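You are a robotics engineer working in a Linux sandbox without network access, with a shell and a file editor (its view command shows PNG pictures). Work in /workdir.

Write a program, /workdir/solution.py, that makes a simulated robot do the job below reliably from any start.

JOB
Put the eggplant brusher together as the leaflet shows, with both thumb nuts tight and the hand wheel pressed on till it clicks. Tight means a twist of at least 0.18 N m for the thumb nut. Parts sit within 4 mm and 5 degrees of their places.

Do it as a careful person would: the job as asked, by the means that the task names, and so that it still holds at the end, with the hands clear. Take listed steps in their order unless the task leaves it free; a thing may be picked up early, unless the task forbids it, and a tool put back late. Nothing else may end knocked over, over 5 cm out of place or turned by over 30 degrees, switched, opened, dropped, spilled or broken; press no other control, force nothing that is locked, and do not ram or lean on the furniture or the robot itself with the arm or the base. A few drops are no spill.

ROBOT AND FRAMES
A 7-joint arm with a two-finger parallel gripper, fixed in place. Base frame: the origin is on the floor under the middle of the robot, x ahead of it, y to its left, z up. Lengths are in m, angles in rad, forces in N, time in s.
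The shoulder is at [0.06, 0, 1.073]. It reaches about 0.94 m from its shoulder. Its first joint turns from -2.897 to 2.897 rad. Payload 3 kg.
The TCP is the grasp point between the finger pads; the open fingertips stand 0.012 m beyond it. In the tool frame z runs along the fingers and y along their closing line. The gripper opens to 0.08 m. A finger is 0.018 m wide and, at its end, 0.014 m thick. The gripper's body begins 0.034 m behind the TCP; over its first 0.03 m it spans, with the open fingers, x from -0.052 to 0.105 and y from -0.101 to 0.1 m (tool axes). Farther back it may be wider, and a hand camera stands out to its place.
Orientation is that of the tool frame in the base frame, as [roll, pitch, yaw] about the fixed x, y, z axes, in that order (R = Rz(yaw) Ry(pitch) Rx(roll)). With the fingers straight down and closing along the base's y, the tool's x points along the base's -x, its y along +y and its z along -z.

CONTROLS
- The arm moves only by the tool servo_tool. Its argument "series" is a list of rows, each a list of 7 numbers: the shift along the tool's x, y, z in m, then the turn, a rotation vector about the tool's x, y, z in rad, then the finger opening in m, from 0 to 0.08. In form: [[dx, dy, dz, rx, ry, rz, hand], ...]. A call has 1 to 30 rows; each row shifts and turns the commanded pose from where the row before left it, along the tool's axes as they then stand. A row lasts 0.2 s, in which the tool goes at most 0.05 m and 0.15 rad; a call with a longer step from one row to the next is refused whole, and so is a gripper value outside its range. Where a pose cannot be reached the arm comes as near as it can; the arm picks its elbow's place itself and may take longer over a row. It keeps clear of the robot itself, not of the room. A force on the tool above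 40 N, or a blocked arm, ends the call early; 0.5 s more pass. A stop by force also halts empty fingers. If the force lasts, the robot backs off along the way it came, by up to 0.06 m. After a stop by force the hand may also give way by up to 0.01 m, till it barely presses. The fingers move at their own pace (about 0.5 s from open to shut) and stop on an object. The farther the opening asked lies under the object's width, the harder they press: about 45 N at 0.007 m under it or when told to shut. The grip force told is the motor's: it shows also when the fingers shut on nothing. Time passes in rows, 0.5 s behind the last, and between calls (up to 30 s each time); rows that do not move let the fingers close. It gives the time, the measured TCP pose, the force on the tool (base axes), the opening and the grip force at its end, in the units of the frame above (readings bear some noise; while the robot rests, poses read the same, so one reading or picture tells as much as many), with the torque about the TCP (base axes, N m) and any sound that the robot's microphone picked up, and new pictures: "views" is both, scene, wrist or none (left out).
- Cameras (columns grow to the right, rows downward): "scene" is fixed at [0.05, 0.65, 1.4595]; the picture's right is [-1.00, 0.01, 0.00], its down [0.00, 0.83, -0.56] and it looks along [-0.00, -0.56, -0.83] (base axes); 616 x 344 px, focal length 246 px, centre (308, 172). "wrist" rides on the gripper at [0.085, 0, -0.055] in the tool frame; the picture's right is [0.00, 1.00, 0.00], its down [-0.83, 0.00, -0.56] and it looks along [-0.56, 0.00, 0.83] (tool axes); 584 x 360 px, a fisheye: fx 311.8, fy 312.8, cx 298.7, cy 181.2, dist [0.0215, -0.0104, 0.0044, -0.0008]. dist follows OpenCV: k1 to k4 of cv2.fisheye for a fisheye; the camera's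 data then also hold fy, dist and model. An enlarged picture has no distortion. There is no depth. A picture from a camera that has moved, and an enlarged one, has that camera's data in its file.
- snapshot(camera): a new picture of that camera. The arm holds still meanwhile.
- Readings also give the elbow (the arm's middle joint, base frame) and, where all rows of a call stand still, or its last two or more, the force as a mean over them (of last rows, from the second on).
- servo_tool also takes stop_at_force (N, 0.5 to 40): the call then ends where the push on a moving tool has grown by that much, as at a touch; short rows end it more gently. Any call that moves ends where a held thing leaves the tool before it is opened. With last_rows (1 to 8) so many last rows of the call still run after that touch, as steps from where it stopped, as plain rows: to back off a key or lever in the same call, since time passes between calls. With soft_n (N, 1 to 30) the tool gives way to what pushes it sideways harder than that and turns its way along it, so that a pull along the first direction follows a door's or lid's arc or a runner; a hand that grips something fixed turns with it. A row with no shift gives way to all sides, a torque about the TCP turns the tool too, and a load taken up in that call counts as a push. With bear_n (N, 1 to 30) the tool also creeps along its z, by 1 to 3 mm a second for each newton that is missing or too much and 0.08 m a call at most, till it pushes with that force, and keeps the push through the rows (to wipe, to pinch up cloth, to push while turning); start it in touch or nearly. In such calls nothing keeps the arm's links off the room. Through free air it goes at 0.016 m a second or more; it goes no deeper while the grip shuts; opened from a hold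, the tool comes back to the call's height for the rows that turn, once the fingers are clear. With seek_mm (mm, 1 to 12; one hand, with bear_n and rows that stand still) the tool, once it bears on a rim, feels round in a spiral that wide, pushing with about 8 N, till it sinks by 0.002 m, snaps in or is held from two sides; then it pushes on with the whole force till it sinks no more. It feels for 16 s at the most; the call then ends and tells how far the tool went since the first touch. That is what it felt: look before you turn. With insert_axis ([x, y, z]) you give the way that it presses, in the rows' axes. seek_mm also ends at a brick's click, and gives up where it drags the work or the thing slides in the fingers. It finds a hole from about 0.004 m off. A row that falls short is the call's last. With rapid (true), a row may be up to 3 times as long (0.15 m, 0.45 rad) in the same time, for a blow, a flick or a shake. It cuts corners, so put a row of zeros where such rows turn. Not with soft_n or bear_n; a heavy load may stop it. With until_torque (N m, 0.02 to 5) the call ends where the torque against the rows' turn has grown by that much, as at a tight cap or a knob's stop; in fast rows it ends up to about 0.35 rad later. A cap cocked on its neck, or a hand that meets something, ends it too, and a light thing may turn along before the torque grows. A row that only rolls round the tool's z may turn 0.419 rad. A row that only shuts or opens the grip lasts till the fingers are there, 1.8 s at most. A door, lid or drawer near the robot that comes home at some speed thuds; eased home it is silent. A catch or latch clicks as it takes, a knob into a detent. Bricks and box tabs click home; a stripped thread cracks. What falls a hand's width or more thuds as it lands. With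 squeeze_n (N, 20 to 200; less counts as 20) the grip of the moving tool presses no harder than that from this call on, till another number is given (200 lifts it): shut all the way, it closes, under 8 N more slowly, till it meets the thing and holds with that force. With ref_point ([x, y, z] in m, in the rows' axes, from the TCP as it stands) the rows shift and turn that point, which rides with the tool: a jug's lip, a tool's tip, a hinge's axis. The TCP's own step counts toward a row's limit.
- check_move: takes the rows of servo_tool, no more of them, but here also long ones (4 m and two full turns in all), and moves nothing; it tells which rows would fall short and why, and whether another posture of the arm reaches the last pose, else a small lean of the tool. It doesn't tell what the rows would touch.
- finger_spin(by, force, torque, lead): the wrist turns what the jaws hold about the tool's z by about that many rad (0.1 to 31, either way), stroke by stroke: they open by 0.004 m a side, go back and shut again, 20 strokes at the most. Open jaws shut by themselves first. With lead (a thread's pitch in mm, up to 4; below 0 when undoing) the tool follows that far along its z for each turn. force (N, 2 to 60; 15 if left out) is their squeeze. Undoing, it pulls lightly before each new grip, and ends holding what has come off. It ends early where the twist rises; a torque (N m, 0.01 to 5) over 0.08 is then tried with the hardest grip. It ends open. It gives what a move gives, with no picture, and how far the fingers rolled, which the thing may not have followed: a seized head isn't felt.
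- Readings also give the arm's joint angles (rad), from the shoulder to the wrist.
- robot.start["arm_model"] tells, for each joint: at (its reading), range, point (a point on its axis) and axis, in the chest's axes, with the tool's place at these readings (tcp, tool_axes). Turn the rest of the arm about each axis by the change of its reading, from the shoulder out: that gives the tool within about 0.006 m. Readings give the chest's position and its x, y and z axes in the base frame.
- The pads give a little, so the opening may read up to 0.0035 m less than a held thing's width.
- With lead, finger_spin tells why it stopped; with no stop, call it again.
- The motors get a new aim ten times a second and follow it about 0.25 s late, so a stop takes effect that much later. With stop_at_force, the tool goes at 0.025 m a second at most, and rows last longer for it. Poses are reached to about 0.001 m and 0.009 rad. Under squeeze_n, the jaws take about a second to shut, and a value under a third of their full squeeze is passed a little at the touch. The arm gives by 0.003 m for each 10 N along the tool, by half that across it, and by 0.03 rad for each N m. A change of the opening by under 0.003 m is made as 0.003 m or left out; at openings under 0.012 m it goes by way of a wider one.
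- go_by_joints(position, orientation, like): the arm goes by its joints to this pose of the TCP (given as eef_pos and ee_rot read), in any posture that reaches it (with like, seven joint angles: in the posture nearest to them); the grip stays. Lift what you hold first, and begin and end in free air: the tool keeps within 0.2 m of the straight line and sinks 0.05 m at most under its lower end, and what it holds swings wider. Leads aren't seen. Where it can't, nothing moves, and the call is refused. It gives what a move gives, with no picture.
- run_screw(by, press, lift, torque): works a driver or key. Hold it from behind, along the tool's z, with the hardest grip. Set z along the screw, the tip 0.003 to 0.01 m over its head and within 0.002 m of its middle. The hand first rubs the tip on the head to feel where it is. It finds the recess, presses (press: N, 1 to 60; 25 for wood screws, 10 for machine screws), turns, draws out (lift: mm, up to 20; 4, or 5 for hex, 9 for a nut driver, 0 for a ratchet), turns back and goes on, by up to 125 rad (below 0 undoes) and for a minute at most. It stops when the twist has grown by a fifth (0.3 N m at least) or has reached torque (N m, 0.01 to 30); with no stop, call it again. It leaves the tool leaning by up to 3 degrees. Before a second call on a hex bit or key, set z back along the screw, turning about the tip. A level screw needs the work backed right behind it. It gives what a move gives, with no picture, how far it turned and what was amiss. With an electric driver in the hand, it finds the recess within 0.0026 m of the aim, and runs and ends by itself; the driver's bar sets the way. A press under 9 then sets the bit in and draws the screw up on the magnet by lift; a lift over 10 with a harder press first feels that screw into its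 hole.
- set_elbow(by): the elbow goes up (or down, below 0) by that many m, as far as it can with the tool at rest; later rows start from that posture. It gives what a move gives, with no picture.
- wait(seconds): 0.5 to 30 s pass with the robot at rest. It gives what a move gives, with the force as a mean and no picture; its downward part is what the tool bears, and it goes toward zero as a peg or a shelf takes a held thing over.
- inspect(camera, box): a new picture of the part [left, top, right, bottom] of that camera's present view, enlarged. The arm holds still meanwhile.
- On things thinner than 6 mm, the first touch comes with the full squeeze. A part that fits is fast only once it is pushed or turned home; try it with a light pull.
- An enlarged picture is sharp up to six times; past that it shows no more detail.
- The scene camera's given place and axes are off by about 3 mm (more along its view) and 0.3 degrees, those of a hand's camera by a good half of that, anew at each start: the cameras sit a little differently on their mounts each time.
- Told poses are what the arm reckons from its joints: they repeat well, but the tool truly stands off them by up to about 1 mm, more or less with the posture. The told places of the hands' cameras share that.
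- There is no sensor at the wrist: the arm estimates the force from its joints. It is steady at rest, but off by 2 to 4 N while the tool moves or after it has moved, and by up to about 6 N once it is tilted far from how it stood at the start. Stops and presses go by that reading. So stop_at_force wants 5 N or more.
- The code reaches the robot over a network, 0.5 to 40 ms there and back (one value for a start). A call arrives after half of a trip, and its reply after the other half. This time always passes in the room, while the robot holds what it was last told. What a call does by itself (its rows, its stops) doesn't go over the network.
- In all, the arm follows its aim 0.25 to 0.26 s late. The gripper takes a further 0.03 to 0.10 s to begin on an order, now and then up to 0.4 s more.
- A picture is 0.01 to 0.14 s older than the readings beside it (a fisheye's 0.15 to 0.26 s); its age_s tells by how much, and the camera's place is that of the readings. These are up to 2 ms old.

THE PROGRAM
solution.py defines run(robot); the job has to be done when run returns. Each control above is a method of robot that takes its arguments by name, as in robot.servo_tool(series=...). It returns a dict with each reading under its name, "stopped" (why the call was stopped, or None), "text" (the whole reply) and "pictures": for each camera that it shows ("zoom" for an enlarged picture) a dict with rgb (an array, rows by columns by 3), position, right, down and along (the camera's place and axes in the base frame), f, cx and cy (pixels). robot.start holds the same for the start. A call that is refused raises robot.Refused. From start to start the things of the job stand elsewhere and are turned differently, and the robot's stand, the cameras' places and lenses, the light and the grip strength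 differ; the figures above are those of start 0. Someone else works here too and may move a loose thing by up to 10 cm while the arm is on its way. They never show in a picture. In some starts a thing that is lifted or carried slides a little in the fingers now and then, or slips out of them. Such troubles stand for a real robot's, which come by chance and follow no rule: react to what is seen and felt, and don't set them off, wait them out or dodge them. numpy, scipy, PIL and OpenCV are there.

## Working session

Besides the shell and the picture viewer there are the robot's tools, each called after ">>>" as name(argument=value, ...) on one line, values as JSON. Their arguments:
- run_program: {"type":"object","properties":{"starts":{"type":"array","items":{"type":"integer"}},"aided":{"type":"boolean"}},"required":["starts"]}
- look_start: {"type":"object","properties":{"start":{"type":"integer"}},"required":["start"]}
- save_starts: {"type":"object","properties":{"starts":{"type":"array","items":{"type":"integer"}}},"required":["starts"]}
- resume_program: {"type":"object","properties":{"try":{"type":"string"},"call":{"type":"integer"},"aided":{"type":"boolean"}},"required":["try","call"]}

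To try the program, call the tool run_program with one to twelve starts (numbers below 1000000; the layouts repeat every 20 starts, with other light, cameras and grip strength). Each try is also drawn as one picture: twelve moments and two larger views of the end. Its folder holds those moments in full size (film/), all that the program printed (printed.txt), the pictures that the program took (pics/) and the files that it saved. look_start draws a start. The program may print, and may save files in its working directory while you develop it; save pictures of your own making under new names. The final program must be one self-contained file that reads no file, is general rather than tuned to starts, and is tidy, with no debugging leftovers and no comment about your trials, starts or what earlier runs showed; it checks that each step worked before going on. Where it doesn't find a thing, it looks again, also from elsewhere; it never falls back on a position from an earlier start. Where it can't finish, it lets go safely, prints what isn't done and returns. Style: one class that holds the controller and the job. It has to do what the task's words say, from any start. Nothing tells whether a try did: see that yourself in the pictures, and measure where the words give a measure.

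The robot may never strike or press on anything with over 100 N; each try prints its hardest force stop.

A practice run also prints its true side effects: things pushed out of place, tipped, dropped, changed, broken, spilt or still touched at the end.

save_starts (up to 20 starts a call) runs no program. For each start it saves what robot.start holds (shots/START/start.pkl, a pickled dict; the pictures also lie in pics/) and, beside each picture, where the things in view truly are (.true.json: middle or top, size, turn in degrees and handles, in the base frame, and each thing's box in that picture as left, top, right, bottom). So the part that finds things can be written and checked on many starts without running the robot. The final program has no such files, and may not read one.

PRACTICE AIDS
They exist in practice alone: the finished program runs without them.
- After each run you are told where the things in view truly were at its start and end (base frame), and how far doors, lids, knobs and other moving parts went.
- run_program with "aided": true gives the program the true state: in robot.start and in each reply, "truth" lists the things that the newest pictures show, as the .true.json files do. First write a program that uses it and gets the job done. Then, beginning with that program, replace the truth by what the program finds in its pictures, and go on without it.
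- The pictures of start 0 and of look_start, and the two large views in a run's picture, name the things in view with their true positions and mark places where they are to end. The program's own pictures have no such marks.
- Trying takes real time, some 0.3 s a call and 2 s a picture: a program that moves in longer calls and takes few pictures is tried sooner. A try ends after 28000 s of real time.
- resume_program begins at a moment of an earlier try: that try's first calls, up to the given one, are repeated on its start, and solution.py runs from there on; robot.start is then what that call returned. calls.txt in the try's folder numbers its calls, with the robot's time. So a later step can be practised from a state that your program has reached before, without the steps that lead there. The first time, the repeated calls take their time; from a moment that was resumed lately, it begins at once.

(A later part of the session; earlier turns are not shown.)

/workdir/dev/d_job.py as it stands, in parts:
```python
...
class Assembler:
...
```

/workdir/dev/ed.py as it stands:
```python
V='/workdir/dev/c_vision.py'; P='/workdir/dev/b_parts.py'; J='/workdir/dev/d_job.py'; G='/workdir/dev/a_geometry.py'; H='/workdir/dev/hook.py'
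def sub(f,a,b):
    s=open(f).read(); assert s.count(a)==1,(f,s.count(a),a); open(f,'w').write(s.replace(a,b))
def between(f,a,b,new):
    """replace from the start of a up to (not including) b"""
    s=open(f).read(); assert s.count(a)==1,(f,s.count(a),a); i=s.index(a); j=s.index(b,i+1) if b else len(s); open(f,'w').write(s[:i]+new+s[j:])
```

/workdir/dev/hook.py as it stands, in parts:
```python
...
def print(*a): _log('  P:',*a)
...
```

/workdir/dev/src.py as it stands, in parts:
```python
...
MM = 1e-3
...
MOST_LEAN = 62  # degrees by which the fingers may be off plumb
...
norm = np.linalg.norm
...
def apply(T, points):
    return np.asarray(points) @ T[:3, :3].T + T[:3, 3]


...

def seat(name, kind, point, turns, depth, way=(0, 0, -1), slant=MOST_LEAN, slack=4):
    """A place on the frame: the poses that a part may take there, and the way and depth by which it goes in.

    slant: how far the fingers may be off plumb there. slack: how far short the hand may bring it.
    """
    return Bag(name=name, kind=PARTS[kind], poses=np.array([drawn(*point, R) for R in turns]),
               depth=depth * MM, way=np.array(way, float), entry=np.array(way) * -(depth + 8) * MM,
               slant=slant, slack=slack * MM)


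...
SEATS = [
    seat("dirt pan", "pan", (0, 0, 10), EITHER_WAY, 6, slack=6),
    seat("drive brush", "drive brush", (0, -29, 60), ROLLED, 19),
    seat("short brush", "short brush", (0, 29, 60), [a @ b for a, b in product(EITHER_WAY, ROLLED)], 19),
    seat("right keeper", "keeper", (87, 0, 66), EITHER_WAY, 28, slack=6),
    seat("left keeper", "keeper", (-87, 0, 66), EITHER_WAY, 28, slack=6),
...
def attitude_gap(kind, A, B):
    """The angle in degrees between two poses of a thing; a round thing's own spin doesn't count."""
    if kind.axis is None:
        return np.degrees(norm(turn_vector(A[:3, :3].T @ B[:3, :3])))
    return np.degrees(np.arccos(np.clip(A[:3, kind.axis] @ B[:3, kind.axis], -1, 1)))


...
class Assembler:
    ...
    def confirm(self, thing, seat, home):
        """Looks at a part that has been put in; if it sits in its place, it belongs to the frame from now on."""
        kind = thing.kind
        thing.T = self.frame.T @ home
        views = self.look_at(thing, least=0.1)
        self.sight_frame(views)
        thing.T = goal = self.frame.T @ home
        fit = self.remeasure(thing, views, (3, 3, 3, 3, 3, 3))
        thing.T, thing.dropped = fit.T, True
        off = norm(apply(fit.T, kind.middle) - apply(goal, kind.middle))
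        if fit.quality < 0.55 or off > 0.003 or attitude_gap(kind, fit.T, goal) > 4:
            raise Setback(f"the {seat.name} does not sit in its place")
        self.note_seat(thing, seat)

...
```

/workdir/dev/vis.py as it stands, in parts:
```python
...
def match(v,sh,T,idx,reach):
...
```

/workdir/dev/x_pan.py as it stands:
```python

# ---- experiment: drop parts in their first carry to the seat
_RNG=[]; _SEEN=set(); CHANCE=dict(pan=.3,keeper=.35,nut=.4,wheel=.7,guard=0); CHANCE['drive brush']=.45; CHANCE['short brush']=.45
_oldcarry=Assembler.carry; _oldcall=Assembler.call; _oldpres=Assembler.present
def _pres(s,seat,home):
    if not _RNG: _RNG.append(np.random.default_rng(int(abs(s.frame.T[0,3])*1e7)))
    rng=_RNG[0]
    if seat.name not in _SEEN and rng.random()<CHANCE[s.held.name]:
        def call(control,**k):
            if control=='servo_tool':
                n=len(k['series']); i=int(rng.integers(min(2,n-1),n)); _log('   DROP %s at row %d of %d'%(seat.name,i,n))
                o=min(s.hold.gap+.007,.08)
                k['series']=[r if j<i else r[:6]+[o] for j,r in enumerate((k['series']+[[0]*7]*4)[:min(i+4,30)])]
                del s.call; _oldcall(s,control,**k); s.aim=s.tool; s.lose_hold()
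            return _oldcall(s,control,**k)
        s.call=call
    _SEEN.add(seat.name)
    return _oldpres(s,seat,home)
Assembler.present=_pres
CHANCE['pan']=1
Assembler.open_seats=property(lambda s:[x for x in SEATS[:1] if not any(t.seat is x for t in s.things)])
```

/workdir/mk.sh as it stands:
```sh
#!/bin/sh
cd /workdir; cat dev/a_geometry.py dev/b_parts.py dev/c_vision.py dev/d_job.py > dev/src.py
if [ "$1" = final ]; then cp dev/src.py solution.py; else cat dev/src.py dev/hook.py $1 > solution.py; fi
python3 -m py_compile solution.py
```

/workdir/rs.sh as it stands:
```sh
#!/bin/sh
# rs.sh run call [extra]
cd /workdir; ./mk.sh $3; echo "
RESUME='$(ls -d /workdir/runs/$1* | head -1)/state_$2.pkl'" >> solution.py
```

>>> run_program(starts=[382,397,400,401,403,404,405,406,407,408,409,410], aided=true)

```text
start 382: the program ran to its end; ended at 338 s after 184 calls; force stops 0; side effects: none; picture: runs/057_start382/film.png
truly, at the start (base frame, m): brusher frame middle [0.538, 0.329, 0.791], turned -42.0 degrees; dirt pan middle [0.682, 0.2, 0.751], turned 22.0 degrees; drive brush middle [0.335, 0.477, 0.769], turned -45.0 degrees; short brush middle [0.372, 0.418, 0.769], turned -45.0 degrees; bearing keeper middle [0.258, 0.328, 0.75], turned -133.0 degrees; bearing keeper middle [0.464, 0.247, 0.75], turned -130.0 degrees; splash guard middle [0.499, 0.16, 0.79], turned -45.0 degrees; thumb nut middle [0.355, 0.151, 0.748], turned 43.0 degrees; thumb nut middle [0.585, 0.006, 0.748], turned 81.0 degrees; hand wheel middle [0.551, 0.059, 0.775], turned -135.0 degrees; fittings board middle [0.462, 0.153, 0.752], turned -45.0 degrees
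truly, at the end (base frame, m): brusher frame middle [0.551, 0.333, 0.791], turned -46.0 degrees; dirt pan middle [0.55, 0.332, 0.761], turned -46.0 degrees; drive brush middle [0.335, 0.477, 0.769], turned -45.0 degrees; short brush middle [0.372, 0.418, 0.769], turned -45.0 degrees; bearing keeper middle [0.258, 0.328, 0.75], turned -133.0 degrees; bearing keeper middle [0.481, 0.262, 0.749], turned -143.0 degrees; splash guard middle [0.498, 0.159, 0.79], turned -45.0 degrees; thumb nut middle [0.355, 0.151, 0.748], turned 43.0 degrees; thumb nut middle [0.585, 0.006, 0.748], turned 81.0 degrees; hand wheel middle [0.55, 0.058, 0.775], turned -135.0 degrees; fittings board middle [0.461, 0.153, 0.752], turned -45.0 degrees; roller rest middle [0.347, 0.442, 0.747], turned -45.0 degrees; brusher leaflet middle [0.654, 0.581, 0.873], turned -38.0 degrees; seed packet middle [0.276, 0.565, 0.749], turned -48.0 degrees; seed packet middle [0.185, 0.473, 0.749], turned -41.0 degrees
truly, parts that move: brown mailer right inner wall turns from 90 (shut) to 0 (open) degrees: -0 at the start, -0 to -0 on the way, -0 at the end

start 397: the program ran to its end; ended at 167 s after 101 calls; force stops 0; side effects: none; picture: runs/057_start397/film.png
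truly, at the start (base frame, m): brusher frame middle [0.537, 0.549, 0.791], turned -43.0 degrees; dirt pan middle [0.707, 0.447, 0.751], turned -37.0 degrees; drive brush middle [0.349, 0.729, 0.769], turned -49.0 degrees; short brush middle [0.381, 0.667, 0.769], turned -49.0 degrees; bearing keeper middle [0.291, 0.544, 0.75], turned 23.0 degrees; bearing keeper middle [0.398, 0.473, 0.758], turned 44.0 degrees; splash guard middle [0.496, 0.382, 0.79], turned -46.0 degrees; thumb nut middle [0.333, 0.368, 0.748], turned -72.0 degrees; thumb nut middle [0.607, 0.389, 0.748], turned -116.0 degrees; hand wheel middle [0.547, 0.28, 0.775], turned -136.0 degrees; fittings board middle [0.459, 0.376, 0.752], turned -46.0 degrees; roller rest middle [0.359, 0.693, 0.747], turned -49.0 degrees
truly, at the end (base frame, m): brusher frame middle [0.537, 0.549, 0.791], turned -43.0 degrees; dirt pan middle [0.539, 0.548, 0.764], turned -43.0 degrees; drive brush middle [0.349, 0.729, 0.769], turned -49.0 degrees; short brush middle [0.381, 0.667, 0.769], turned -49.0 degrees; bearing keeper middle [0.291, 0.544, 0.75], turned 23.0 degrees; bearing keeper middle [0.398, 0.473, 0.758], turned 44.0 degrees; splash guard middle [0.496, 0.382, 0.79], turned -46.0 degrees; thumb nut middle [0.333, 0.368, 0.748], turned -72.0 degrees; thumb nut middle [0.607, 0.389, 0.748], turned -116.0 degrees; hand wheel middle [0.547, 0.28, 0.775], turned -136.0 degrees; brusher leaflet middle [0.682, 0.707, 0.873], turned -45.0 degrees; fittings board middle [0.459, 0.376, 0.752], turned -46.0 degrees; roller rest middle [0.359, 0.693, 0.747], turned -49.0 degrees

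start 400: the program ran to its end; ended at 165 s after 101 calls; force stops 0; side effects: none; picture: runs/057_start400/film.png
truly, at the start (base frame, m): brusher frame middle [0.619, 0.464, 0.791], turned -39.0 degrees; dirt pan middle [0.76, 0.333, 0.751], turned -47.0 degrees; drive brush middle [0.412, 0.652, 0.769], turned -38.0 degrees; short brush middle [0.456, 0.598, 0.769], turned -38.0 degrees; bearing keeper middle [0.379, 0.475, 0.75], turned -150.0 degrees; bearing keeper middle [0.446, 0.394, 0.758], turned 15.0 degrees; splash guard middle [0.579, 0.31, 0.79], turned -48.0 degrees; thumb nut middle [0.477, 0.246, 0.748], turned 149.0 degrees; thumb nut middle [0.543, 0.3, 0.756], turned -164.0 degrees; hand wheel middle [0.625, 0.207, 0.775], turned -138.0 degrees; fittings board middle [0.541, 0.306, 0.752], turned -48.0 degrees; roller rest middle [0.428, 0.619, 0.747], turned -38.0 degrees; seed packet middle [0.255, 0.614, 0.749], turned -41.0 degrees; seed packet middle [0.347, 0.706, 0.749], turned -48.0 degrees
truly, at the end (base frame, m): brusher frame middle [0.619, 0.464, 0.791], turned -39.0 degrees; dirt pan middle [0.62, 0.464, 0.761], turned -38.0 degrees; drive brush middle [0.412, 0.652, 0.769], turned -38.0 degrees; short brush middle [0.456, 0.598, 0.769], turned -38.0 degrees; bearing keeper middle [0.379, 0.475, 0.75], turned -150.0 degrees; bearing keeper middle [0.446, 0.394, 0.758], turned 15.0 degrees; splash guard middle [0.579, 0.31, 0.79], turned -48.0 degrees; thumb nut middle [0.477, 0.246, 0.748], turned 149.0 degrees; thumb nut middle [0.543, 0.3, 0.756], turned -164.0 degrees; hand wheel middle [0.625, 0.207, 0.775], turned -138.0 degrees; brusher leaflet middle [0.796, 0.642, 0.873], turned -35.0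 degrees; fittings board middle [0.541, 0.306, 0.752], turned -48.0 degrees; roller rest middle [0.428, 0.619, 0.747], turned -38.0 degrees
truly, parts that move: brown mailer right inner wall turns from 90 (shut) to 0 (open) degrees: -0 at the start, -0 to -0 on the way, -0 at the end

start 401: the program ran to its end; ended at 202 s after 123 calls; force stops 0; side effects: none; picture: runs/057_start401/film.png
truly, at the start (base frame, m): brusher frame middle [0.695, 0.426, 0.791], turned -53.0 degrees; dirt pan middle [0.835, 0.281, 0.751], turned 63.0 degrees; drive brush middle [0.504, 0.562, 0.769], turned -62.0 degrees; short brush middle [0.522, 0.495, 0.769], turned -62.0 degrees; bearing keeper middle [0.527, 0.335, 0.758], turned 144.0 degrees; bearing keeper middle [0.432, 0.401, 0.75], turned -135.0 degrees; splash guard middle [0.678, 0.234, 0.79], turned -42.0 degrees; thumb nut middle [0.529, 0.191, 0.748], turned 116.0 degrees; thumb nut middle [0.618, 0.225, 0.756], turned 143.0 degrees; hand wheel middle [0.736, 0.137, 0.775], turned -132.0 degrees; brown mailer right front ear middle [0.171, 0.624, 0.741], turned to -0.0 degrees (shut 90.0, open 0.0); seed packet middle [0.326, 0.544, 0.749], turned -41.0 degrees; brown mailer right inner wall middle [0.282, 0.623, 0.741], turned to -0.0 degrees (shut 90.0, open 0.0); brown mailer right wall top middle [0.259, 0.646, 0.741], turned to -0.0 degrees (shut 90.0, open 0.0); brown mailer right outer wall middle [0.235, 0.67, 0.741], turned to -0.0 degrees (shut 90.0, open 0.0); brown mailer front wall middle [0.102, 0.691, 0.741], turned to 0.0 degrees (shut 90.0, open 0.0)
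truly, at the end (base frame, m): brusher frame middle [0.695, 0.426, 0.791], turned -53.0 degrees; dirt pan middle [0.694, 0.425, 0.761], turned -53.0 degrees; drive brush middle [0.504, 0.562, 0.769], turned -62.0 degrees; short brush middle [0.522, 0.495, 0.769], turned -62.0 degrees; bearing keeper middle [0.527, 0.335, 0.758], turned 144.0 degrees; bearing keeper middle [0.432, 0.401, 0.75], turned -135.0 degrees; splash guard middle [0.678, 0.234, 0.79], turned -42.0 degrees; thumb nut middle [0.529, 0.191, 0.748], turned 116.0 degrees; thumb nut middle [0.618, 0.225, 0.756], turned 143.0 degrees; hand wheel middle [0.736, 0.137, 0.775], turned -132.0 degrees; fittings board middle [0.641, 0.226, 0.752], turned -42.0 degrees; roller rest middle [0.506, 0.525, 0.747], turned -62.0 degrees; brusher leaflet middle [0.856, 0.583, 0.873], turned -50.0 degrees; seed packet middle [0.418, 0.636, 0.749], turned -48.0 degrees; seed packet middle [0.326, 0.544, 0.749], turned -41.0 degrees
truly, parts that move: brown mailer right front ear turns from 90 (shut) to 0 (open) degrees: -0 at the start, -0 to -0 on the way, -0 at the end; brown mailer right inner wall turns from 90 (shut) to 0 (open) degrees: -0 at the start, -0 to -0 on the way, -0 at the end; brown mailer right wall top turns from 90 (shut) to 0 (open) degrees: -0 at the start, -0 to -0 on the way, -0 at the end; brown mailer right outer wall turns from 90 (shut) to 0 (open) degrees: -0 at the start, -0 to -0 on the way, -0 at the end; brown mailer front wall turns from 90 (shut) to 0 (open) degrees: 0 at the start, 0 to 0 on the way, 0 at the end

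start 403: the program ran to its end; ended at 261 s after 148 calls; force stops 0; side effects: none; picture: runs/057_start403/film.png
truly, at the start (base frame, m): brusher frame middle [0.619, 0.47, 0.791], turned -138.0 degrees; dirt pan middle [0.733, 0.365, 0.751], turned -132.0 degrees; drive brush middle [0.402, 0.678, 0.769], turned -33.0 degrees; short brush middle [0.45, 0.628, 0.769], turned -33.0 degrees; bearing keeper middle [0.392, 0.426, 0.758], turned -20.0 degrees; bearing keeper middle [0.331, 0.531, 0.75], turned 30.0 degrees; splash guard middle [0.533, 0.338, 0.79], turned -49.0 degrees; thumb nut middle [0.562, 0.568, 0.748], turned -136.0 degrees; thumb nut middle [0.51, 0.249, 0.756], turned -177.0 degrees; hand wheel middle [0.578, 0.234, 0.775], turned -139.0 degrees; seed packet middle [0.22, 0.65, 0.749], turned -41.0 degrees; brown mailer right inner wall middle [0.176, 0.729, 0.741], turned to -0.0 degrees (shut 90.0, open 0.0); brown mailer right front ear middle [0.065, 0.73, 0.741], turned to -0.0 degrees (shut 90.0, open 0.0); brown mailer right wall top middle [0.153, 0.752, 0.741], turned to -0.0 degrees (shut 90.0, open 0.0); brown mailer right outer wall middle [0.129, 0.776, 0.741], turned to -0.0 degrees (shut 90.0, open 0.0); seed packet middle [0.312, 0.742, 0.749], turned -48.0 degrees
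truly, at the end (base frame, m): brusher frame middle [0.619, 0.47, 0.791], turned -138.0 degrees; dirt pan middle [0.619, 0.47, 0.761], turned 43.0 degrees; drive brush middle [0.402, 0.678, 0.769], turned -33.0 degrees; short brush middle [0.45, 0.628, 0.769], turned -33.0 degrees; bearing keeper middle [0.392, 0.426, 0.758], turned -20.0 degrees; bearing keeper middle [0.331, 0.531, 0.75], turned 30.0 degrees; splash guard middle [0.533, 0.338, 0.79], turned -49.0 degrees; thumb nut middle [0.562, 0.568, 0.748], turned -136.0 degrees; thumb nut middle [0.51, 0.249, 0.756], turned -177.0 degrees; hand wheel middle [0.578, 0.234, 0.775], turned -139.0 degrees; fittings board middle [0.495, 0.334, 0.752], turned -49.0 degrees; brusher leaflet middle [0.735, 0.685, 0.873], turned -49.0 degrees; roller rest middle [0.421, 0.647, 0.747], turned -33.0 degrees
truly, parts that move: brown mailer right inner wall turns from 90 (shut) to 0 (open) degrees: -0 at the start, -0 to -0 on the way, -0 at the end; brown mailer right front ear turns from 90 (shut) to 0 (open) degrees: -0 at the start, -0 to -0 on the way, -0 at the end; brown mailer right wall top turns from 90 (shut) to 0 (open) degrees: -0 at the start, -0 to -0 on the way, -0 at the end; brown mailer right outer wall turns from 90 (shut) to 0 (open) degrees: -0 at the start, -0 to -0 on the way, -0 at the end

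start 404: the program ran to its end; ended at 169 s after 101 calls; force stops 0; side effects: none; picture: runs/057_start404/film.png
truly, at the start (base frame, m): brusher frame middle [0.619, 0.496, 0.791], turned -54.0 degrees; dirt pan middle [0.742, 0.324, 0.751], turned -42.0 degrees; drive brush middle [0.444, 0.636, 0.769], turned -41.0 degrees; short brush middle [0.485, 0.58, 0.769], turned -41.0 degrees; bearing keeper middle [0.453, 0.354, 0.758], turned 122.0 degrees; bearing keeper middle [0.493, 0.275, 0.758], turned 18.0 degrees; splash guard middle [0.551, 0.286, 0.79], turned -46.0 degrees; thumb nut middle [0.335, 0.483, 0.748], turned -141.0 degrees; thumb nut middle [0.693, 0.242, 0.748], turned -36.0 degrees; hand wheel middle [0.601, 0.184, 0.775], turned -136.0 degrees; fittings board middle [0.513, 0.28, 0.752], turned -46.0 degrees
truly, at the end (base frame, m): brusher frame middle [0.619, 0.496, 0.791], turned -54.0 degrees; dirt pan middle [0.619, 0.496, 0.761], turned 126.0 degrees; drive brush middle [0.444, 0.636, 0.769], turned -41.0 degrees; short brush middle [0.485, 0.58, 0.769], turned -41.0 degrees; bearing keeper middle [0.453, 0.354, 0.758], turned 122.0 degrees; bearing keeper middle [0.493, 0.275, 0.758], turned 18.0 degrees; splash guard middle [0.551, 0.286, 0.79], turned -46.0 degrees; thumb nut middle [0.335, 0.483, 0.748], turned -141.0 degrees; thumb nut middle [0.693, 0.242, 0.748], turned -36.0 degrees; hand wheel middle [0.601, 0.184, 0.775], turned -136.0 degrees; brusher leaflet middle [0.719, 0.703, 0.873], turned -42.0 degrees; roller rest middle [0.459, 0.603, 0.747], turned -41.0 degrees; fittings board middle [0.513, 0.28, 0.752], turned -46.0 degrees; seed packet middle [0.347, 0.706, 0.749], turned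 -48.0 degrees
truly, parts that move: brown mailer right inner wall turns from 90 (shut) to 0 (open) degrees: -0 at the start, -0 to -0 on the way, -0 at the end

start 405: the program ran to its end; ended at 201 s after 119 calls; force stops 0; side effects: none; picture: runs/057_start405/film.png
truly, at the start (base frame, m): brusher frame middle [0.639, 0.369, 0.791], turned -50.0 degrees; dirt pan middle [0.78, 0.231, 0.751], turned 148.0 degrees; drive brush middle [0.451, 0.511, 0.769], turned -38.0 degrees; short brush middle [0.495, 0.456, 0.769], turned -38.0 degrees; bearing keeper middle [0.385, 0.33, 0.75], turned -88.0 degrees; bearing keeper middle [0.533, 0.332, 0.749], turned -117.0 degrees; splash guard middle [0.605, 0.195, 0.79], turned -45.0 degrees; thumb nut middle [0.566, 0.085, 0.748], turned -140.0 degrees; thumb nut middle [0.703, 0.052, 0.748], turned 55.0 degrees; hand wheel middle [0.657, 0.094, 0.775], turned -135.0 degrees; fittings board middle [0.568, 0.189, 0.752], turned -45.0 degrees; roller rest middle [0.468, 0.478, 0.747], turned -38.0 degrees; seed packet middle [0.291, 0.508, 0.749], turned -41.0 degrees
truly, at the end (base frame, m): brusher frame middle [0.639, 0.369, 0.791], turned -50.0 degrees; dirt pan middle [0.638, 0.368, 0.761], turned -50.0 degrees; drive brush middle [0.451, 0.511, 0.769], turned -38.0 degrees; short brush middle [0.495, 0.456, 0.769], turned -38.0 degrees; bearing keeper middle [0.385, 0.33, 0.75], turned -88.0 degrees; bearing keeper middle [0.533, 0.332, 0.749], turned -117.0 degrees; splash guard middle [0.605, 0.195, 0.79], turned -45.0 degrees; thumb nut middle [0.566, 0.085, 0.748], turned -140.0 degrees; thumb nut middle [0.703, 0.052, 0.748], turned 55.0 degrees; hand wheel middle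 [0.657, 0.094, 0.775], turned -135.0 degrees; fittings board middle [0.568, 0.189, 0.752], turned -45.0 degrees; roller rest middle [0.468, 0.478, 0.747], turned -38.0 degrees; brusher leaflet middle [0.763, 0.595, 0.873], turned -55.0 degrees; seed packet middle [0.383, 0.6, 0.749], turned -48.0 degrees; seed packet middle [0.291, 0.508, 0.749], turned -41.0 degrees
truly, parts that move: brown mailer right inner wall turns from 90 (shut) to 0 (open) degrees: -0 at the start, -0 to -0 on the way, -0 at the end

start 406: the program ran to its end; ended at 215 s after 127 calls; force stops 0; side effects: none; picture: runs/057_start406/film.png
truly, at the start (base frame, m): brusher frame middle [0.434, -0.549, 0.791], turned -134.0 degrees; dirt pan middle [0.278, -0.684, 0.751], turned -49.0 degrees; drive brush middle [0.536, -0.355, 0.769], turned -136.0 degrees; short brush middle [0.476, -0.391, 0.769], turned -136.0 degrees; bearing keeper middle [0.228, -0.386, 0.758], turned 141.0 degrees; bearing keeper middle [0.536, -0.271, 0.75], turned -135.0 degrees; splash guard middle [0.205, -0.486, 0.79], turned -135.0 degrees; thumb nut middle [0.406, -0.252, 0.748], turned 129.0 degrees; thumb nut middle [0.22, -0.554, 0.748], turned 31.0 degrees; hand wheel middle [0.104, -0.538, 0.775], turned 135.0 degrees; fittings board middle [0.199, -0.449, 0.752], turned -135.0 degrees
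truly, at the end (base frame, m): brusher frame middle [0.434, -0.549, 0.791], turned -134.0 degrees; dirt pan middle [0.433, -0.548, 0.761], turned -134.0 degrees; drive brush middle [0.536, -0.355, 0.769], turned -136.0 degrees; short brush middle [0.476, -0.391, 0.769], turned -136.0 degrees; bearing keeper middle [0.228, -0.386, 0.758], turned 141.0 degrees; bearing keeper middle [0.536, -0.271, 0.75], turned -135.0 degrees; splash guard middle [0.205, -0.486, 0.79], turned -135.0 degrees; thumb nut middle [0.406, -0.252, 0.748], turned 129.0 degrees; thumb nut middle [0.22, -0.554, 0.748], turned 31.0 degrees; hand wheel middle [0.104, -0.538, 0.775], turned 135.0 degrees; brusher leaflet middle [0.572, -0.696, 0.873], turned -132.0 degrees; roller rest middle [0.501, -0.367, 0.747], turned -136.0 degrees; fittings board middle [0.199, -0.449, 0.752], turned -135.0 degrees; seed packet middle [0.636, -0.277, 0.749], turned -138.0 degrees
truly, parts that move: brown mailer right inner wall turns from 90 (shut) to 0 (open) degrees: -0 at the start, -0 to -0 on the way, -0 at the end; brown mailer right wall top turns from 90 (shut) to 0 (open) degrees: -0 at the start, -0 to -0 on the way, -0 at the end

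start 407: the program ran to its end; ended at 172 s after 102 calls; force stops 0; side effects: none; picture: runs/057_start407/film.png
truly, at the start (base frame, m): brusher frame middle [0.706, -0.111, 0.791], turned -85.0 degrees; dirt pan middle [0.736, -0.292, 0.751], turned -164.0 degrees; drive brush middle [0.711, 0.125, 0.769], turned -107.0 degrees; short brush middle [0.677, 0.064, 0.769], turned -107.0 degrees; bearing keeper middle [0.514, 0.077, 0.75], turned 13.0 degrees; bearing keeper middle [0.579, -0.079, 0.758], turned 1.0 degrees; splash guard middle [0.589, -0.213, 0.79], turned -89.0 degrees; thumb nut middle [0.458, -0.139, 0.748], turned 20.0 degrees; thumb nut middle [0.475, -0.256, 0.748], turned 67.0 degrees; hand wheel middle [0.556, -0.322, 0.775], turned -179.0 degrees; seed packet middle [0.565, 0.254, 0.749], turned -86.0 degrees; brown mailer right inner wall middle [0.59, 0.341, 0.741], turned to -0.0 degrees (shut 90.0, open 0.0); brown mailer right front ear middle [0.512, 0.421, 0.741], turned to -0.0 degrees (shut 90.0, open 0.0); brown mailer right wall top middle [0.59, 0.374, 0.741], turned to -0.0 degrees (shut 90.0, open 0.0)
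truly, at the end (base frame, m): brusher frame middle [0.706, -0.111, 0.791], turned -85.0 degrees; dirt pan middle [0.708, -0.112, 0.764], turned -85.0 degrees; drive brush middle [0.711, 0.125, 0.769], turned -107.0 degrees; short brush middle [0.677, 0.064, 0.769], turned -107.0 degrees; bearing keeper middle [0.514, 0.077, 0.75], turned 13.0 degrees; bearing keeper middle [0.579, -0.079, 0.758], turned 1.0 degrees; splash guard middle [0.589, -0.213, 0.79], turned -89.0 degrees; thumb nut middle [0.458, -0.139, 0.748], turned 20.0 degrees; thumb nut middle [0.475, -0.256, 0.748], turned 67.0 degrees; hand wheel middle [0.556, -0.322, 0.775], turned -179.0 degrees; brusher leaflet middle [0.941, -0.027, 0.873], turned -90.0 degrees; fittings board middle [0.557, -0.192, 0.752], turned -89.0 degrees; roller rest middle [0.687, 0.097, 0.747], turned -107.0 degrees
truly, parts that move: brown mailer right inner wall turns from 90 (shut) to 0 (open) degrees: -0 at the start, -0 to -0 on the way, -0 at the end; brown mailer right front ear turns from 90 (shut) to 0 (open) degrees: -0 at the start, -0 to -0 on the way, -0 at the end; brown mailer right wall top turns from 90 (shut) to 0 (open) degrees: -0 at the start, -0 to -0 on the way, -0 at the end

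start 408: the program ran to its end; ended at 181 s after 102 calls; force stops 0; side effects: none; picture: runs/057_start408/film.png
truly, at the start (base frame, m): brusher frame middle [0.605, 0.487, 0.791], turned -51.0 degrees; dirt pan middle [0.754, 0.364, 0.751], turned 56.0 degrees; drive brush middle [0.431, 0.673, 0.769], turned -43.0 degrees; short brush middle [0.471, 0.616, 0.769], turned -43.0 degrees; bearing keeper middle [0.517, 0.239, 0.754], turned 80.0 degrees; bearing keeper middle [0.346, 0.546, 0.75], turned 22.0 degrees; splash guard middle [0.576, 0.284, 0.79], turned -47.0 degrees; thumb nut middle [0.592, 0.341, 0.748], turned 29.0 degrees; thumb nut middle [0.354, 0.37, 0.748], turned -127.0 degrees; hand wheel middle [0.624, 0.181, 0.775], turned -137.0 degrees; fittings board middle [0.538, 0.279, 0.752], turned -47.0 degrees
truly, at the end (base frame, m): brusher frame middle [0.605, 0.487, 0.791], turned -51.0 degrees; dirt pan middle [0.605, 0.487, 0.761], turned 129.0 degrees; drive brush middle [0.431, 0.673, 0.769], turned -43.0 degrees; short brush middle [0.471, 0.616, 0.769], turned -43.0 degrees; bearing keeper middle [0.517, 0.239, 0.754], turned 80.0 degrees; bearing keeper middle [0.346, 0.546, 0.75], turned 22.0 degrees; splash guard middle [0.576, 0.284, 0.79], turned -47.0 degrees; thumb nut middle [0.592, 0.341, 0.748], turned 29.0 degrees; thumb nut middle [0.354, 0.37, 0.748], turned -127.0 degrees; hand wheel middle [0.624, 0.181, 0.775], turned -137.0 degrees; brusher leaflet middle [0.792, 0.615, 0.873], turned -41.0 degrees; fittings board middle [0.538, 0.279, 0.752], turned -47.0 degrees; roller rest middle [0.445, 0.639, 0.747], turned -43.0 degrees; seed packet middle [0.347, 0.706, 0.749], turned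 -48.0 degrees
truly, parts that move: light switch rocker turns from -7 (shut) to 7 (open) degrees: 7 at the start, 7 to 7 on the way, 7 at the end; second light switch rocker turns from -7 (shut) to 7 (open) degrees: 7 at the start, 7 to 7 on the way, 7 at the end; brown mailer right inner wall turns from 90 (shut) to 0 (open) degrees: -0 at the start, -0 to -0 on the way, -0 at the end

start 409: the program ran to its end; ended at 167 s after 101 calls; force stops 0; side effects: none; picture: runs/057_start409/film.png
truly, at the start (base frame, m): brusher frame middle [0.591, 0.4, 0.791], turned 126.0 degrees; dirt pan middle [0.737, 0.248, 0.751], turned 47.0 degrees; drive brush middle [0.421, 0.548, 0.769], turned -41.0 degrees; short brush middle [0.462, 0.492, 0.769], turned -41.0 degrees; bearing keeper middle [0.447, 0.292, 0.758], turned 46.0 degrees; bearing keeper middle [0.483, 0.329, 0.758], turned 46.0 degrees; splash guard middle [0.585, 0.241, 0.79], turned -44.0 degrees; thumb nut middle [0.321, 0.381, 0.748], turned 144.0 degrees; thumb nut middle [0.591, 0.181, 0.756], turned 172.0 degrees; hand wheel middle [0.638, 0.141, 0.775], turned -134.0 degrees; fittings board middle [0.547, 0.234, 0.752], turned -44.0 degrees
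truly, at the end (base frame, m): brusher frame middle [0.591, 0.4, 0.791], turned 126.0 degrees; dirt pan middle [0.592, 0.401, 0.761], turned 127.0 degrees; drive brush middle [0.421, 0.548, 0.769], turned -41.0 degrees; short brush middle [0.462, 0.492, 0.769], turned -41.0 degrees; bearing keeper middle [0.447, 0.292, 0.758], turned 46.0 degrees; bearing keeper middle [0.483, 0.329, 0.758], turned 46.0 degrees; splash guard middle [0.585, 0.241, 0.79], turned -44.0 degrees; thumb nut middle [0.321, 0.381, 0.748], turned 144.0 degrees; thumb nut middle [0.591, 0.181, 0.756], turned 172.0 degrees; hand wheel middle [0.638, 0.141, 0.775], turned -134.0 degrees; brusher leaflet middle [0.729, 0.644, 0.873], turned -41.0 degrees; fittings board middle [0.547, 0.234, 0.752], turned -44.0 degrees; roller rest middle [0.436, 0.515, 0.747], turned -41.0 degrees

start 410: the program ran to its end; ended at 186 s after 101 calls; force stops 0; side effects: none; picture: runs/057_start410/film.png
truly, at the start (base frame, m): brusher frame middle [0.625, -0.172, 0.791], turned -169.0 degrees; dirt pan middle [0.58, -0.363, 0.751], turned 175.0 degrees; drive brush middle [0.592, 0.044, 0.769], turned -94.0 degrees; short brush middle [0.572, -0.023, 0.769], turned -94.0 degrees; bearing keeper middle [0.39, -0.3, 0.754], turned -166.0 degrees; bearing keeper middle [0.429, -0.126, 0.754], turned 43.0 degrees; splash guard middle [0.47, -0.299, 0.79], turned -89.0 degrees; thumb nut middle [0.407, -0.04, 0.748], turned -31.0 degrees; thumb nut middle [0.744, -0.433, 0.748], turned 155.0 degrees; hand wheel middle [0.438, -0.408, 0.775], turned -179.0 degrees; seed packet middle [0.465, 0.154, 0.749], turned -86.0 degrees; roller rest middle [0.574, 0.012, 0.747],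 turned -94.0 degrees; seed packet middle [0.595, 0.154, 0.749], turned -93.0 degrees; brown mailer right inner wall middle [0.49, 0.241, 0.741], turned to -0.0 degrees (shut 90.0, open 0.0); brown mailer right wall top middle [0.49, 0.274, 0.741], turned to -0.0 degrees (shut 90.0, open 0.0); brown mailer right outer wall middle [0.49, 0.308, 0.741], turned to -0.0 degrees (shut 90.0, open 0.0)
truly, at the end (base frame, m): brusher frame middle [0.625, -0.172, 0.791], turned -169.0 degrees; dirt pan middle [0.624, -0.171, 0.761], turned 11.0 degrees; drive brush middle [0.592, 0.044, 0.769], turned -94.0 degrees; short brush middle [0.572, -0.023, 0.769], turned -94.0 degrees; bearing keeper middle [0.39, -0.3, 0.754], turned -166.0 degrees; bearing keeper middle [0.429, -0.126, 0.754], turned 43.0 degrees; splash guard middle [0.47, -0.299, 0.79], turned -89.0 degrees; thumb nut middle [0.407, -0.04, 0.748], turned -31.0 degrees; thumb nut middle [0.744, -0.433, 0.748], turned 155.0 degrees; hand wheel middle [0.438, -0.408, 0.775], turned -179.0 degrees; brusher leaflet middle [0.88, -0.163, 0.873], turned -100.0 degrees; fittings board middle [0.439, -0.278, 0.752], turned -89.0 degrees; roller rest middle [0.574, 0.012, 0.747], turned -94.0 degrees
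truly, parts that move: brown mailer right inner wall turns from 90 (shut) to 0 (open) degrees: -0 at the start, -0 to -0 on the way, -0 at the end; brown mailer right wall top turns from 90 (shut) to 0 (open) degrees: -0 at the start, -0 to -0 on the way, -0 at the end; brown mailer right outer wall turns from 90 (shut) to 0 (open) degrees: -0 at the start, -0 to -0 on the way, -0 at the end
```

```bash
cd /workdir; for r in 397 407; do echo == $r; tail -16 runs/057_start$r/log.txt | cut -c1-200; done; grep -h '^confirm.*dirt pan' runs/05[47]_*/log.txt | cut -c1-120
```

```text
== 397
recover #51-52 0.0s 
--- dirt pan try 1 at #52
survey #52-62 4.0s fra:2 gua:2 boa:9 whe:1 dri:3 sho:2 pan:2 kee:2 kee:2 nut:2 nut:2 pac:3 pac:130 d10
locate #62-69 1.7s pan tilt 0.0 z -0.1 err [ 1.  -0.8 -0.5] d12
plan_seat #69-69 0.2s pan cost 18 lean 0/0 at [-15. -44.  20.] margin 12.0/8.0
  still_there #72-74 0.1s [0.2 0.5 -0.6 | -0.2 0.0 -0.0]q0.95 f0.84 seen 0.94 d13
  check_hold #77-79 0.3s REF gap 2.7 [-0.4 0.3 0.8 | 0.1 0.1 -0.1] q0.98 d14
  sight_frame #83-83 0.0s [-0.1 -0.7 0.0 | -0.0 -0.0 -0.1]q0.78 f0.58 seen 0.55 d15
  check_hold #83-85 0.3s SLID gap 2.7 [0.4 0.0 1.7 | -0.4 0.1 0.1] q0.87 d16
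  check_hold #87-89 0.3s SLID gap 2.7 [-1.6 -0.4 -0.9 | 0.6 -0.4 0.8] q0.90 d17
insert #90-91 0.0s short 1.7 force [-0.1, -0.9, 1.7]
  sight_frame #101-101 0.2s [0.2 0.2 0.0 | 0.0 0.0 0.0]q0.71 f0.77 seen 1.21 d18
confirm #94-101 0.6s dirt pan [-2.8 -0.2 1.7 | 1.3 2.0 0.9] q0.94 f0.82 seen 1.87 d20
  P: The dirt pan is in place.
  P: The brusher is assembled.
calls 101 cpu 27
== 407
recover #51-52 0.0s 
--- dirt pan try 1 at #52
survey #52-62 5.6s fra:5 gua:5 boa:8 whe:4 dri:8 sho:6 pan:7 kee:7 kee:7 nut:5 nut:6 pac:6 pac:124 d10
locate #62-69 2.5s pan tilt 0.0 z -0.0 err [ 0.7 -1.4  1.9] d12
plan_seat #69-69 0.4s pan cost 57 lean 0/0 at [-45.  44.  20.] margin 12.0/8.0
  still_there #72-74 0.1s [-1.7 -0.7 -0.7 | 0.2 -0.1 0.1]q0.95 f0.77 seen 0.86 d13
  check_hold #77-79 0.3s REF gap 2.6 [-1.5 0.6 0.4 | -0.5 0.1 0.1] q0.77 d14
  sight_frame #84-84 0.0s [-0.6 -1.2 -0.0 | 0.0 -0.0 -0.1]q0.70 f0.45 seen 0.62 d15
  check_hold #84-86 0.3s firm gap 2.6 [0.1 -0.2 0.1 | 0.0 -0.1 0.0] q0.72 d16
  check_hold #88-90 0.3s SLID gap 2.6 [0.2 -0.2 10.8 | 7.0 0.3 -0.1] q0.67 d17
insert #91-92 0.0s short -1.8 force [0.3, -0.1, 3.5]
  sight_frame #102-102 1.0s [1.2 1.5 -0.0 | 0.0 -0.0 -0.0]q0.46 f0.81 seen 1.21 d18
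confirm #95-102 1.3s dirt pan [0.6 2.6 1.5 | 3.7 -0.5 0.0] q0.93 f0.84 seen 1.80 d20
  P: The dirt pan is in place.
  P: The brusher is assembled.
calls 102 cpu 31
confirm #93-100 0.5s dirt pan [-0.1 -0.1 -0.2 | 0.4 -0.3 0.4] q0.91 f0.90 seen 1.94 d18
confirm #64-71 0.5s dirt pan [-0.2 -1.0 -0.9 | 0.3 -0.7 -0.1] q0.99 f0.87 seen 1.90 d13
confirm #65-72 0.5s dirt pan [0.5 -0.7 -0.1 | -1.3 0.7 0.4] q0.93 f0.86 seen 1.89 d13
confirm #65-72 0.6s dirt pan [-0.1 -0.9 -0.8 | 0.0 -0.1 -0.6] q0.86 f0.85 seen 1.87 d13
confirm #65-72 0.5s dirt pan [0.0 -0.6 -0.8 | -0.2 -0.3 0.1] q1.00 f0.85 seen 1.89 d13
confirm #67-74 0.5s dirt pan [-1.0 0.5 -1.1 | -0.1 0.3 -0.1] q0.97 f0.76 seen 1.92 d13
confirm #64-71 0.5s dirt pan [-0.9 0.5 -1.1 | -0.2 0.1 -0.4] q0.99 f0.87 seen 1.83 d13
confirm #64-71 0.5s dirt pan [-0.3 -0.3 -0.8 | 0.4 -0.2 0.1] q0.95 f0.85 seen 1.89 d13
confirm #64-71 0.5s dirt pan [-0.2 -0.2 -1.0 | 0.3 -0.2 -0.1] q0.99 f0.81 seen 1.89 d13
confirm #65-72 0.5s dirt pan [0.2 0.9 -1.0 | 0.1 -0.0 0.0] q1.00 f0.88 seen 1.80 d13
confirm #65-72 0.6s dirt pan [-0.5 0.9 -0.5 | 0.3 0.2 0.2] q0.99 f0.87 seen 1.90 d13
confirm #64-71 0.5s dirt pan [-1.1 0.7 -0.7 | -0.1 0.0 0.6] q0.93 f0.87 seen 1.86 d13
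confirm #177-184 0.6s dirt pan [-0.7 -1.2 -1.3 | 0.1 0.0 0.0] q0.90 f0.83 seen 1.89 d39
confirm #94-101 0.6s dirt pan [-2.8 -0.2 1.7 | 1.3 2.0 0.9] q0.94 f0.82 seen 1.87 d20
confirm #94-101 0.7s dirt pan [-0.4 -0.6 -1.1 | -0.3 0.1 0.3] q0.89 f0.86 seen 1.89 d20
confirm #116-123 0.7s dirt pan [-0.7 1.0 -0.9 | -0.2 0.0 0.1] q1.00 f0.82 seen 1.92 d22
confirm #141-148 0.4s dirt pan [0.6 0.1 -0.7 | -0.1 0.1 1.1] q0.98 f0.78 seen 1.81 d29
confirm #94-101 0.5s dirt pan [0.4 -0.1 -0.5 | -0.9 0.2 -0.2] q1.00 f0.84 seen 1.92 d20
confirm #112-119 0.4s dirt pan [-0.3 -0.9 -0.9 | 0.4 -0.0 -0.1] q0.72 f0.86 seen 1.89 d23
confirm #120-127 0.5s dirt pan [-0.5 1.2 -0.7 | -0.1 -0.1 0.1] q1.00 f0.79 seen 1.88 d25
confirm #95-102 1.3s dirt pan [0.6 2.6 1.5 | 3.7 -0.5 0.0] q0.93 f0.84 seen 1.80 d20
confirm #95-102 0.7s dirt pan [0.7 -0.5 -0.9 | 0.3 0.2 0.5] q0.93 f0.79 seen 1.91 d20
confirm #94-101 0.4s dirt pan [-0.4 -0.9 -0.5 | -0.3 -0.0 0.4] q1.00 f0.77 seen 1.87 d20
confirm #94-101 0.7s dirt pan [1.3 -1.0 -1.0 | -0.3 -0.1 0.2] q0.94 f0.78 seen 1.81 d20
```

```bash
cd /workdir && python3 - <<'E'
import re,glob,collections,numpy as np
D=collections.defaultdict(list)
for f in sorted(glob.glob('runs/0[3-5]*_start*/log.txt')):
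    if int(f[5:8])<36: continue
    for l in open(f):
        m=re.match(r'confirm #\S+ \S+ ([a-z ]+) \[(.*?) \| (.*?)\] q(\S+)',l)
        if m: D[m[1].replace('right ','').replace('left ','')].append((np.array((m[2]+' '+m[3]).split(),float),f[5:17]))
for k,v in D.items():
    A=np.array([x for x,_ in v]); print(k,len(A))
    for q in (0,2,50,98,100): print('   ',q,np.round(np.percentile(A,q,axis=0),1))
    i=0 if 'wheel' in k else 2
    print('   top',[(r,x[i]) for x,r in sorted(v,key=lambda e:-e[0][i])[:6]])
E
```

```text
dirt pan 94
    0 [-2.8 -1.2 -1.5 -1.3 -0.7 -0.6]
    2 [-1.1 -1.  -1.4 -0.6 -0.5 -0.6]
    50 [-0.2  0.1 -0.8  0.   0.1  0. ]
    98 [1.3 1.2 0.2 0.9 0.9 0.9]
    100 [1.4 2.6 1.7 3.7 2.  1.1]
   top [('057_start397', np.float64(1.7)), ('057_start407', np.float64(1.5)), ('036_start281', np.float64(0.0)), ('051_start341', np.float64(-0.1)), ('054_start364', np.float64(-0.1)), ('054_start361', np.float64(-0.2))]
drive brush 81
    0 [-1.2 -1.1 -0.7  0.  -0.1 -0.3]
    2 [-0.8 -0.8 -0.6  0.  -0.  -0.2]
    50 [ 0.4 -0.4  0.   0.   0.2  0.1]
    98 [ 1.4 -0.1  0.6  0.   0.6  0.2]
    100 [ 1.9 -0.1  1.2  0.   0.6  0.4]
   top [('047_start312', np.float64(1.2)), ('036_start281', np.float64(0.6)), ('051_start343', np.float64(0.6)), ('056_start399', np.float64(0.6)), ('039_start283', np.float64(0.5)), ('054_start361', np.float64(0.5))]
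short brush 81
    0 [-1.1 -0.8 -1.4  0.  -0.5 -0.4]
    2 [-0.9 -0.6 -0.2 -0.  -0.4 -0.3]
    50 [ 0.2  0.   0.4  0.   0.  -0.1]
    98 [1.3 0.8 0.9 0.  0.4 0.2]
    100 [1.4 1.  1.2 0.  0.5 0.2]
   top [('039_start291', np.float64(1.2)), ('039_start283', np.float64(1.0)), ('036_start281', np.float64(0.9)), ('036_start284', np.float64(0.9)), ('051_start343', np.float64(0.9)), ('054_start361', np.float64(0.9))]
keeper 163
    0 [-1.2 -0.9 -1.  -1.1 -1.9 -1.5]
    2 [-0.8 -0.6 -0.7 -0.4 -1.4 -0.5]
    50 [ 0.  -0.1 -0.1  0.   0.   0. ]
    98 [0.8 0.7 0.6 0.6 1.3 0.6]
    100 [1.  0.9 0.9 0.7 2.  0.9]
   top [('054_start374', np.float64(0.9)), ('036_start283', np.float64(0.6)), ('047_start314', np.float64(0.6)), ('051_start343', np.float64(0.6)), ('036_start277', np.float64(0.5)), ('039_start301', np.float64(0.5))]
thumb nut 162
    0 [-0.8 -0.9 -0.8 -2.  -1.6  0. ]
    2 [-0.6 -0.6 -0.6 -1.5 -1.5  0. ]
    50 [-0.  -0.1  0.  -0.5  0.2  0. ]
    98 [ 0.5  0.4  0.6  1.3  1.9 -0. ]
    100 [0.6 0.6 0.7 1.5 2.2 0. ]
   top [('039_start283', np.float64(0.7)), ('054_start365', np.float64(0.7)), ('041_start295', np.float64(0.6)), ('047_start322', np.float64(0.6)), ('054_start368', np.float64(0.6)), ('042_start300', np.float64(0.5))]
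hand wheel 77
    0 [-1.2 -0.9 -1.2  0.  -0.8 -0.9]
    2 [-1.1 -0.8 -1.  -0.  -0.8 -0.6]
    50 [-0.9 -0.2 -0.1  0.  -0.6 -0.1]
    98 [-0.6  0.7  0.7  0.  -0.   0.3]
    100 [-0.2  0.9  0.8  0.   0.6  0.6]
   top [('036_start285', np.float64(-0.2)), ('039_start290', np.float64(-0.6)), ('039_start304', np.float64(-0.6)), ('047_start310', np.float64(-0.6)), ('047_start312', np.float64(-0.7)), ('051_start341', np.float64(-0.7))]
splash guard 68
    0 [-2.1 -0.9 -2.5 -1.5 -2.3 -0.4]
    2 [-1.6 -0.7 -2.2 -0.4 -1.8 -0.4]
    50 [ 0.1  0.2 -1.   0.1 -0.   0. ]
    98 [2.  0.9 0.  0.7 2.1 0.3]
    100 [2.1 1.1 1.1 1.  2.4 0.3]
   top [('055_start368', np.float64(1.1)), ('047_start310', np.float64(0.1)), ('051_start349', np.float64(-0.1)), ('039_start291', np.float64(-0.3)), ('054_start365', np.float64(-0.3)), ('039_start290', np.float64(-0.5))]
```

```bash
cd /workdir && python3 - <<'E'
exec(open('dev/ed.py').read())
sub(P,"slant=MOST_LEAN, slack=4):","slant=MOST_LEAN, slack=4, proud=3):")
sub(P,'''slack: how far short the hand may bring it.
''','''slack: how far short the hand may bring it.
    proud: how far short it may be seen to sit in the end.
''')
sub(P,"slant=slant, slack=slack * MM)","slant=slant, slack=slack * MM, proud=proud * MM)")
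sub(P,'''EITHER_WAY, 6, slack=6),
    seat("drive''','''EITHER_WAY, 6, slack=6, proud=0.7),  # between the ribs, not on one
    seat("drive''')
sub(J,'''        off = norm(apply(fit.T, kind.middle) - apply(goal, kind.middle))
        if fit.quality < 0.55 or off > 0.003 or attitude_gap(kind, fit.T, goal) > 4:
''','''        off = (apply(goal, kind.middle) - apply(fit.T, kind.middle)) @ self.frame.T[:3, :3]
        if fit.quality < 0.55 or norm(off) > 0.003 or off @ seat.way > seat.proud or attitude_gap(kind, fit.T, goal) > 4:
''')
E
./mk.sh dev/x_pan.py; awk 'length>120' dev/src.py
```

```text
        if fit.quality < 0.55 or norm(off) > 0.003 or off @ seat.way > seat.proud or attitude_gap(kind, fit.T, goal) > 4:
```

>>> run_program(starts=[397,407], aided=true)

```text
start 397: the program ran to its end; ended at 174 s after 101 calls; force stops 0; side effects: none; picture: runs/058_start397/film.png
truly, at the start (base frame, m): brusher frame middle [0.537, 0.549, 0.791], turned -43.0 degrees; dirt pan middle [0.707, 0.447, 0.751], turned -37.0 degrees; drive brush middle [0.349, 0.729, 0.769], turned -49.0 degrees; short brush middle [0.381, 0.667, 0.769], turned -49.0 degrees; bearing keeper middle [0.291, 0.544, 0.75], turned 23.0 degrees; bearing keeper middle [0.398, 0.473, 0.758], turned 44.0 degrees; splash guard middle [0.496, 0.382, 0.79], turned -46.0 degrees; thumb nut middle [0.333, 0.368, 0.748], turned -72.0 degrees; thumb nut middle [0.607, 0.389, 0.748], turned -116.0 degrees; hand wheel middle [0.547, 0.28, 0.775], turned -136.0 degrees; fittings board middle [0.459, 0.376, 0.752], turned -46.0 degrees; roller rest middle [0.359, 0.693, 0.747], turned -49.0 degrees
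truly, at the end (base frame, m): brusher frame middle [0.537, 0.549, 0.791], turned -43.0 degrees; dirt pan middle [0.538, 0.55, 0.761], turned 137.0 degrees; drive brush middle [0.349, 0.729, 0.769], turned -49.0 degrees; short brush middle [0.381, 0.667, 0.769], turned -49.0 degrees; bearing keeper middle [0.291, 0.544, 0.75], turned 23.0 degrees; bearing keeper middle [0.398, 0.473, 0.758], turned 44.0 degrees; splash guard middle [0.496, 0.382, 0.79], turned -46.0 degrees; thumb nut middle [0.333, 0.368, 0.748], turned -72.0 degrees; thumb nut middle [0.607, 0.389, 0.748], turned -116.0 degrees; hand wheel middle [0.547, 0.28, 0.775], turned -136.0 degrees; brusher leaflet middle [0.682, 0.707, 0.873], turned -45.0 degrees; fittings board middle [0.459, 0.376, 0.752], turned -46.0 degrees; roller rest middle [0.359, 0.693, 0.747], turned -49.0 degrees; seed packet middle [0.276, 0.777, 0.749], turned -48.0 degrees

start 407: the program ran to its end; ended at 215 s after 128 calls; force stops 0; side effects: none; picture: runs/058_start407/film.png
truly, at the start (base frame, m): brusher frame middle [0.706, -0.111, 0.791], turned -85.0 degrees; dirt pan middle [0.736, -0.292, 0.751], turned -164.0 degrees; drive brush middle [0.711, 0.125, 0.769], turned -107.0 degrees; short brush middle [0.677, 0.064, 0.769], turned -107.0 degrees; bearing keeper middle [0.514, 0.077, 0.75], turned 13.0 degrees; bearing keeper middle [0.579, -0.079, 0.758], turned 1.0 degrees; splash guard middle [0.589, -0.213, 0.79], turned -89.0 degrees; thumb nut middle [0.458, -0.139, 0.748], turned 20.0 degrees; thumb nut middle [0.475, -0.256, 0.748], turned 67.0 degrees; hand wheel middle [0.556, -0.322, 0.775], turned -179.0 degrees; seed packet middle [0.565, 0.254, 0.749],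 turned -86.0 degrees; brown mailer right inner wall middle [0.59, 0.341, 0.741], turned to -0.0 degrees (shut 90.0, open 0.0); brown mailer right front ear middle [0.512, 0.421, 0.741], turned to -0.0 degrees (shut 90.0, open 0.0); brown mailer right wall top middle [0.59, 0.374, 0.741], turned to -0.0 degrees (shut 90.0, open 0.0)
truly, at the end (base frame, m): brusher frame middle [0.702, -0.095, 0.791], turned -85.0 degrees; dirt pan middle [0.702, -0.096, 0.761], turned 96.0 degrees; drive brush middle [0.711, 0.125, 0.769], turned -107.0 degrees; short brush middle [0.677, 0.064, 0.769], turned -107.0 degrees; bearing keeper middle [0.514, 0.077, 0.75], turned 13.0 degrees; bearing keeper middle [0.579, -0.079, 0.758], turned 1.0 degrees; splash guard middle [0.589, -0.213, 0.79], turned -89.0 degrees; thumb nut middle [0.458, -0.139, 0.748], turned 20.0 degrees; thumb nut middle [0.475, -0.256, 0.748], turned 67.0 degrees; hand wheel middle [0.556, -0.322, 0.775], turned -179.0 degrees; brusher leaflet middle [0.941, -0.027, 0.873], turned -90.0 degrees; fittings board middle [0.557, -0.192, 0.752], turned -89.0 degrees; roller rest middle [0.687, 0.097, 0.747], turned -107.0 degrees; seed packet middle [0.695, 0.254, 0.749], turned -93.0 degrees
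truly, parts that move: brown mailer right inner wall turns from 90 (shut) to 0 (open) degrees: -0 at the start, -0 to -0 on the way, -0 at the end; brown mailer right front ear turns from 90 (shut) to 0 (open) degrees: -0 at the start, -0 to -0 on the way, -0 at the end; brown mailer right wall top turns from 90 (shut) to 0 (open) degrees: -0 at the start, -0 to -0 on the way, -0 at the end
```

```bash
cd /workdir && python3 - <<'E'
exec(open('dev/ed.py').read())
sub(J,'''        if fit.quality < 0.55 or norm(off) > 0.003 or off @ seat.way > seat.proud or attitude_gap(kind, fit.T, goal) > 4:
''','''        square = attitude_gap(kind, fit.T, goal) < 4
        if fit.quality < 0.55 or not square or norm(off) > 0.003 or off @ seat.way > seat.proud:
''')
E
grep -h 'confirm\|P:' runs/058_*/log.txt | cut -c1-120
cat > dev/x_panonly.py <<'E'
Assembler.open_seats=property(lambda s:[x for x in SEATS[:1] if not any(t.seat is x for t in s.things)])
E
./rs.sh 057_start407 52 dev/x_panonly.py
```

```text
  P: the pan slipped out of the fingers
confirm #94-101 0.5s dirt pan [-0.8 -0.8 -0.6 | 0.0 -0.2 0.0] q0.99 f0.83 seen 1.89 d20
  P: The dirt pan is in place.
  P: The brusher is assembled.
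  P: the pan slipped out of the fingers
confirm #121-128 1.5s dirt pan [1.2 0.6 -1.1 | -0.2 -0.5 -0.2] q0.92 f0.80 seen 1.81 d25
  P: The dirt pan is in place.
  P: The brusher is assembled.
```

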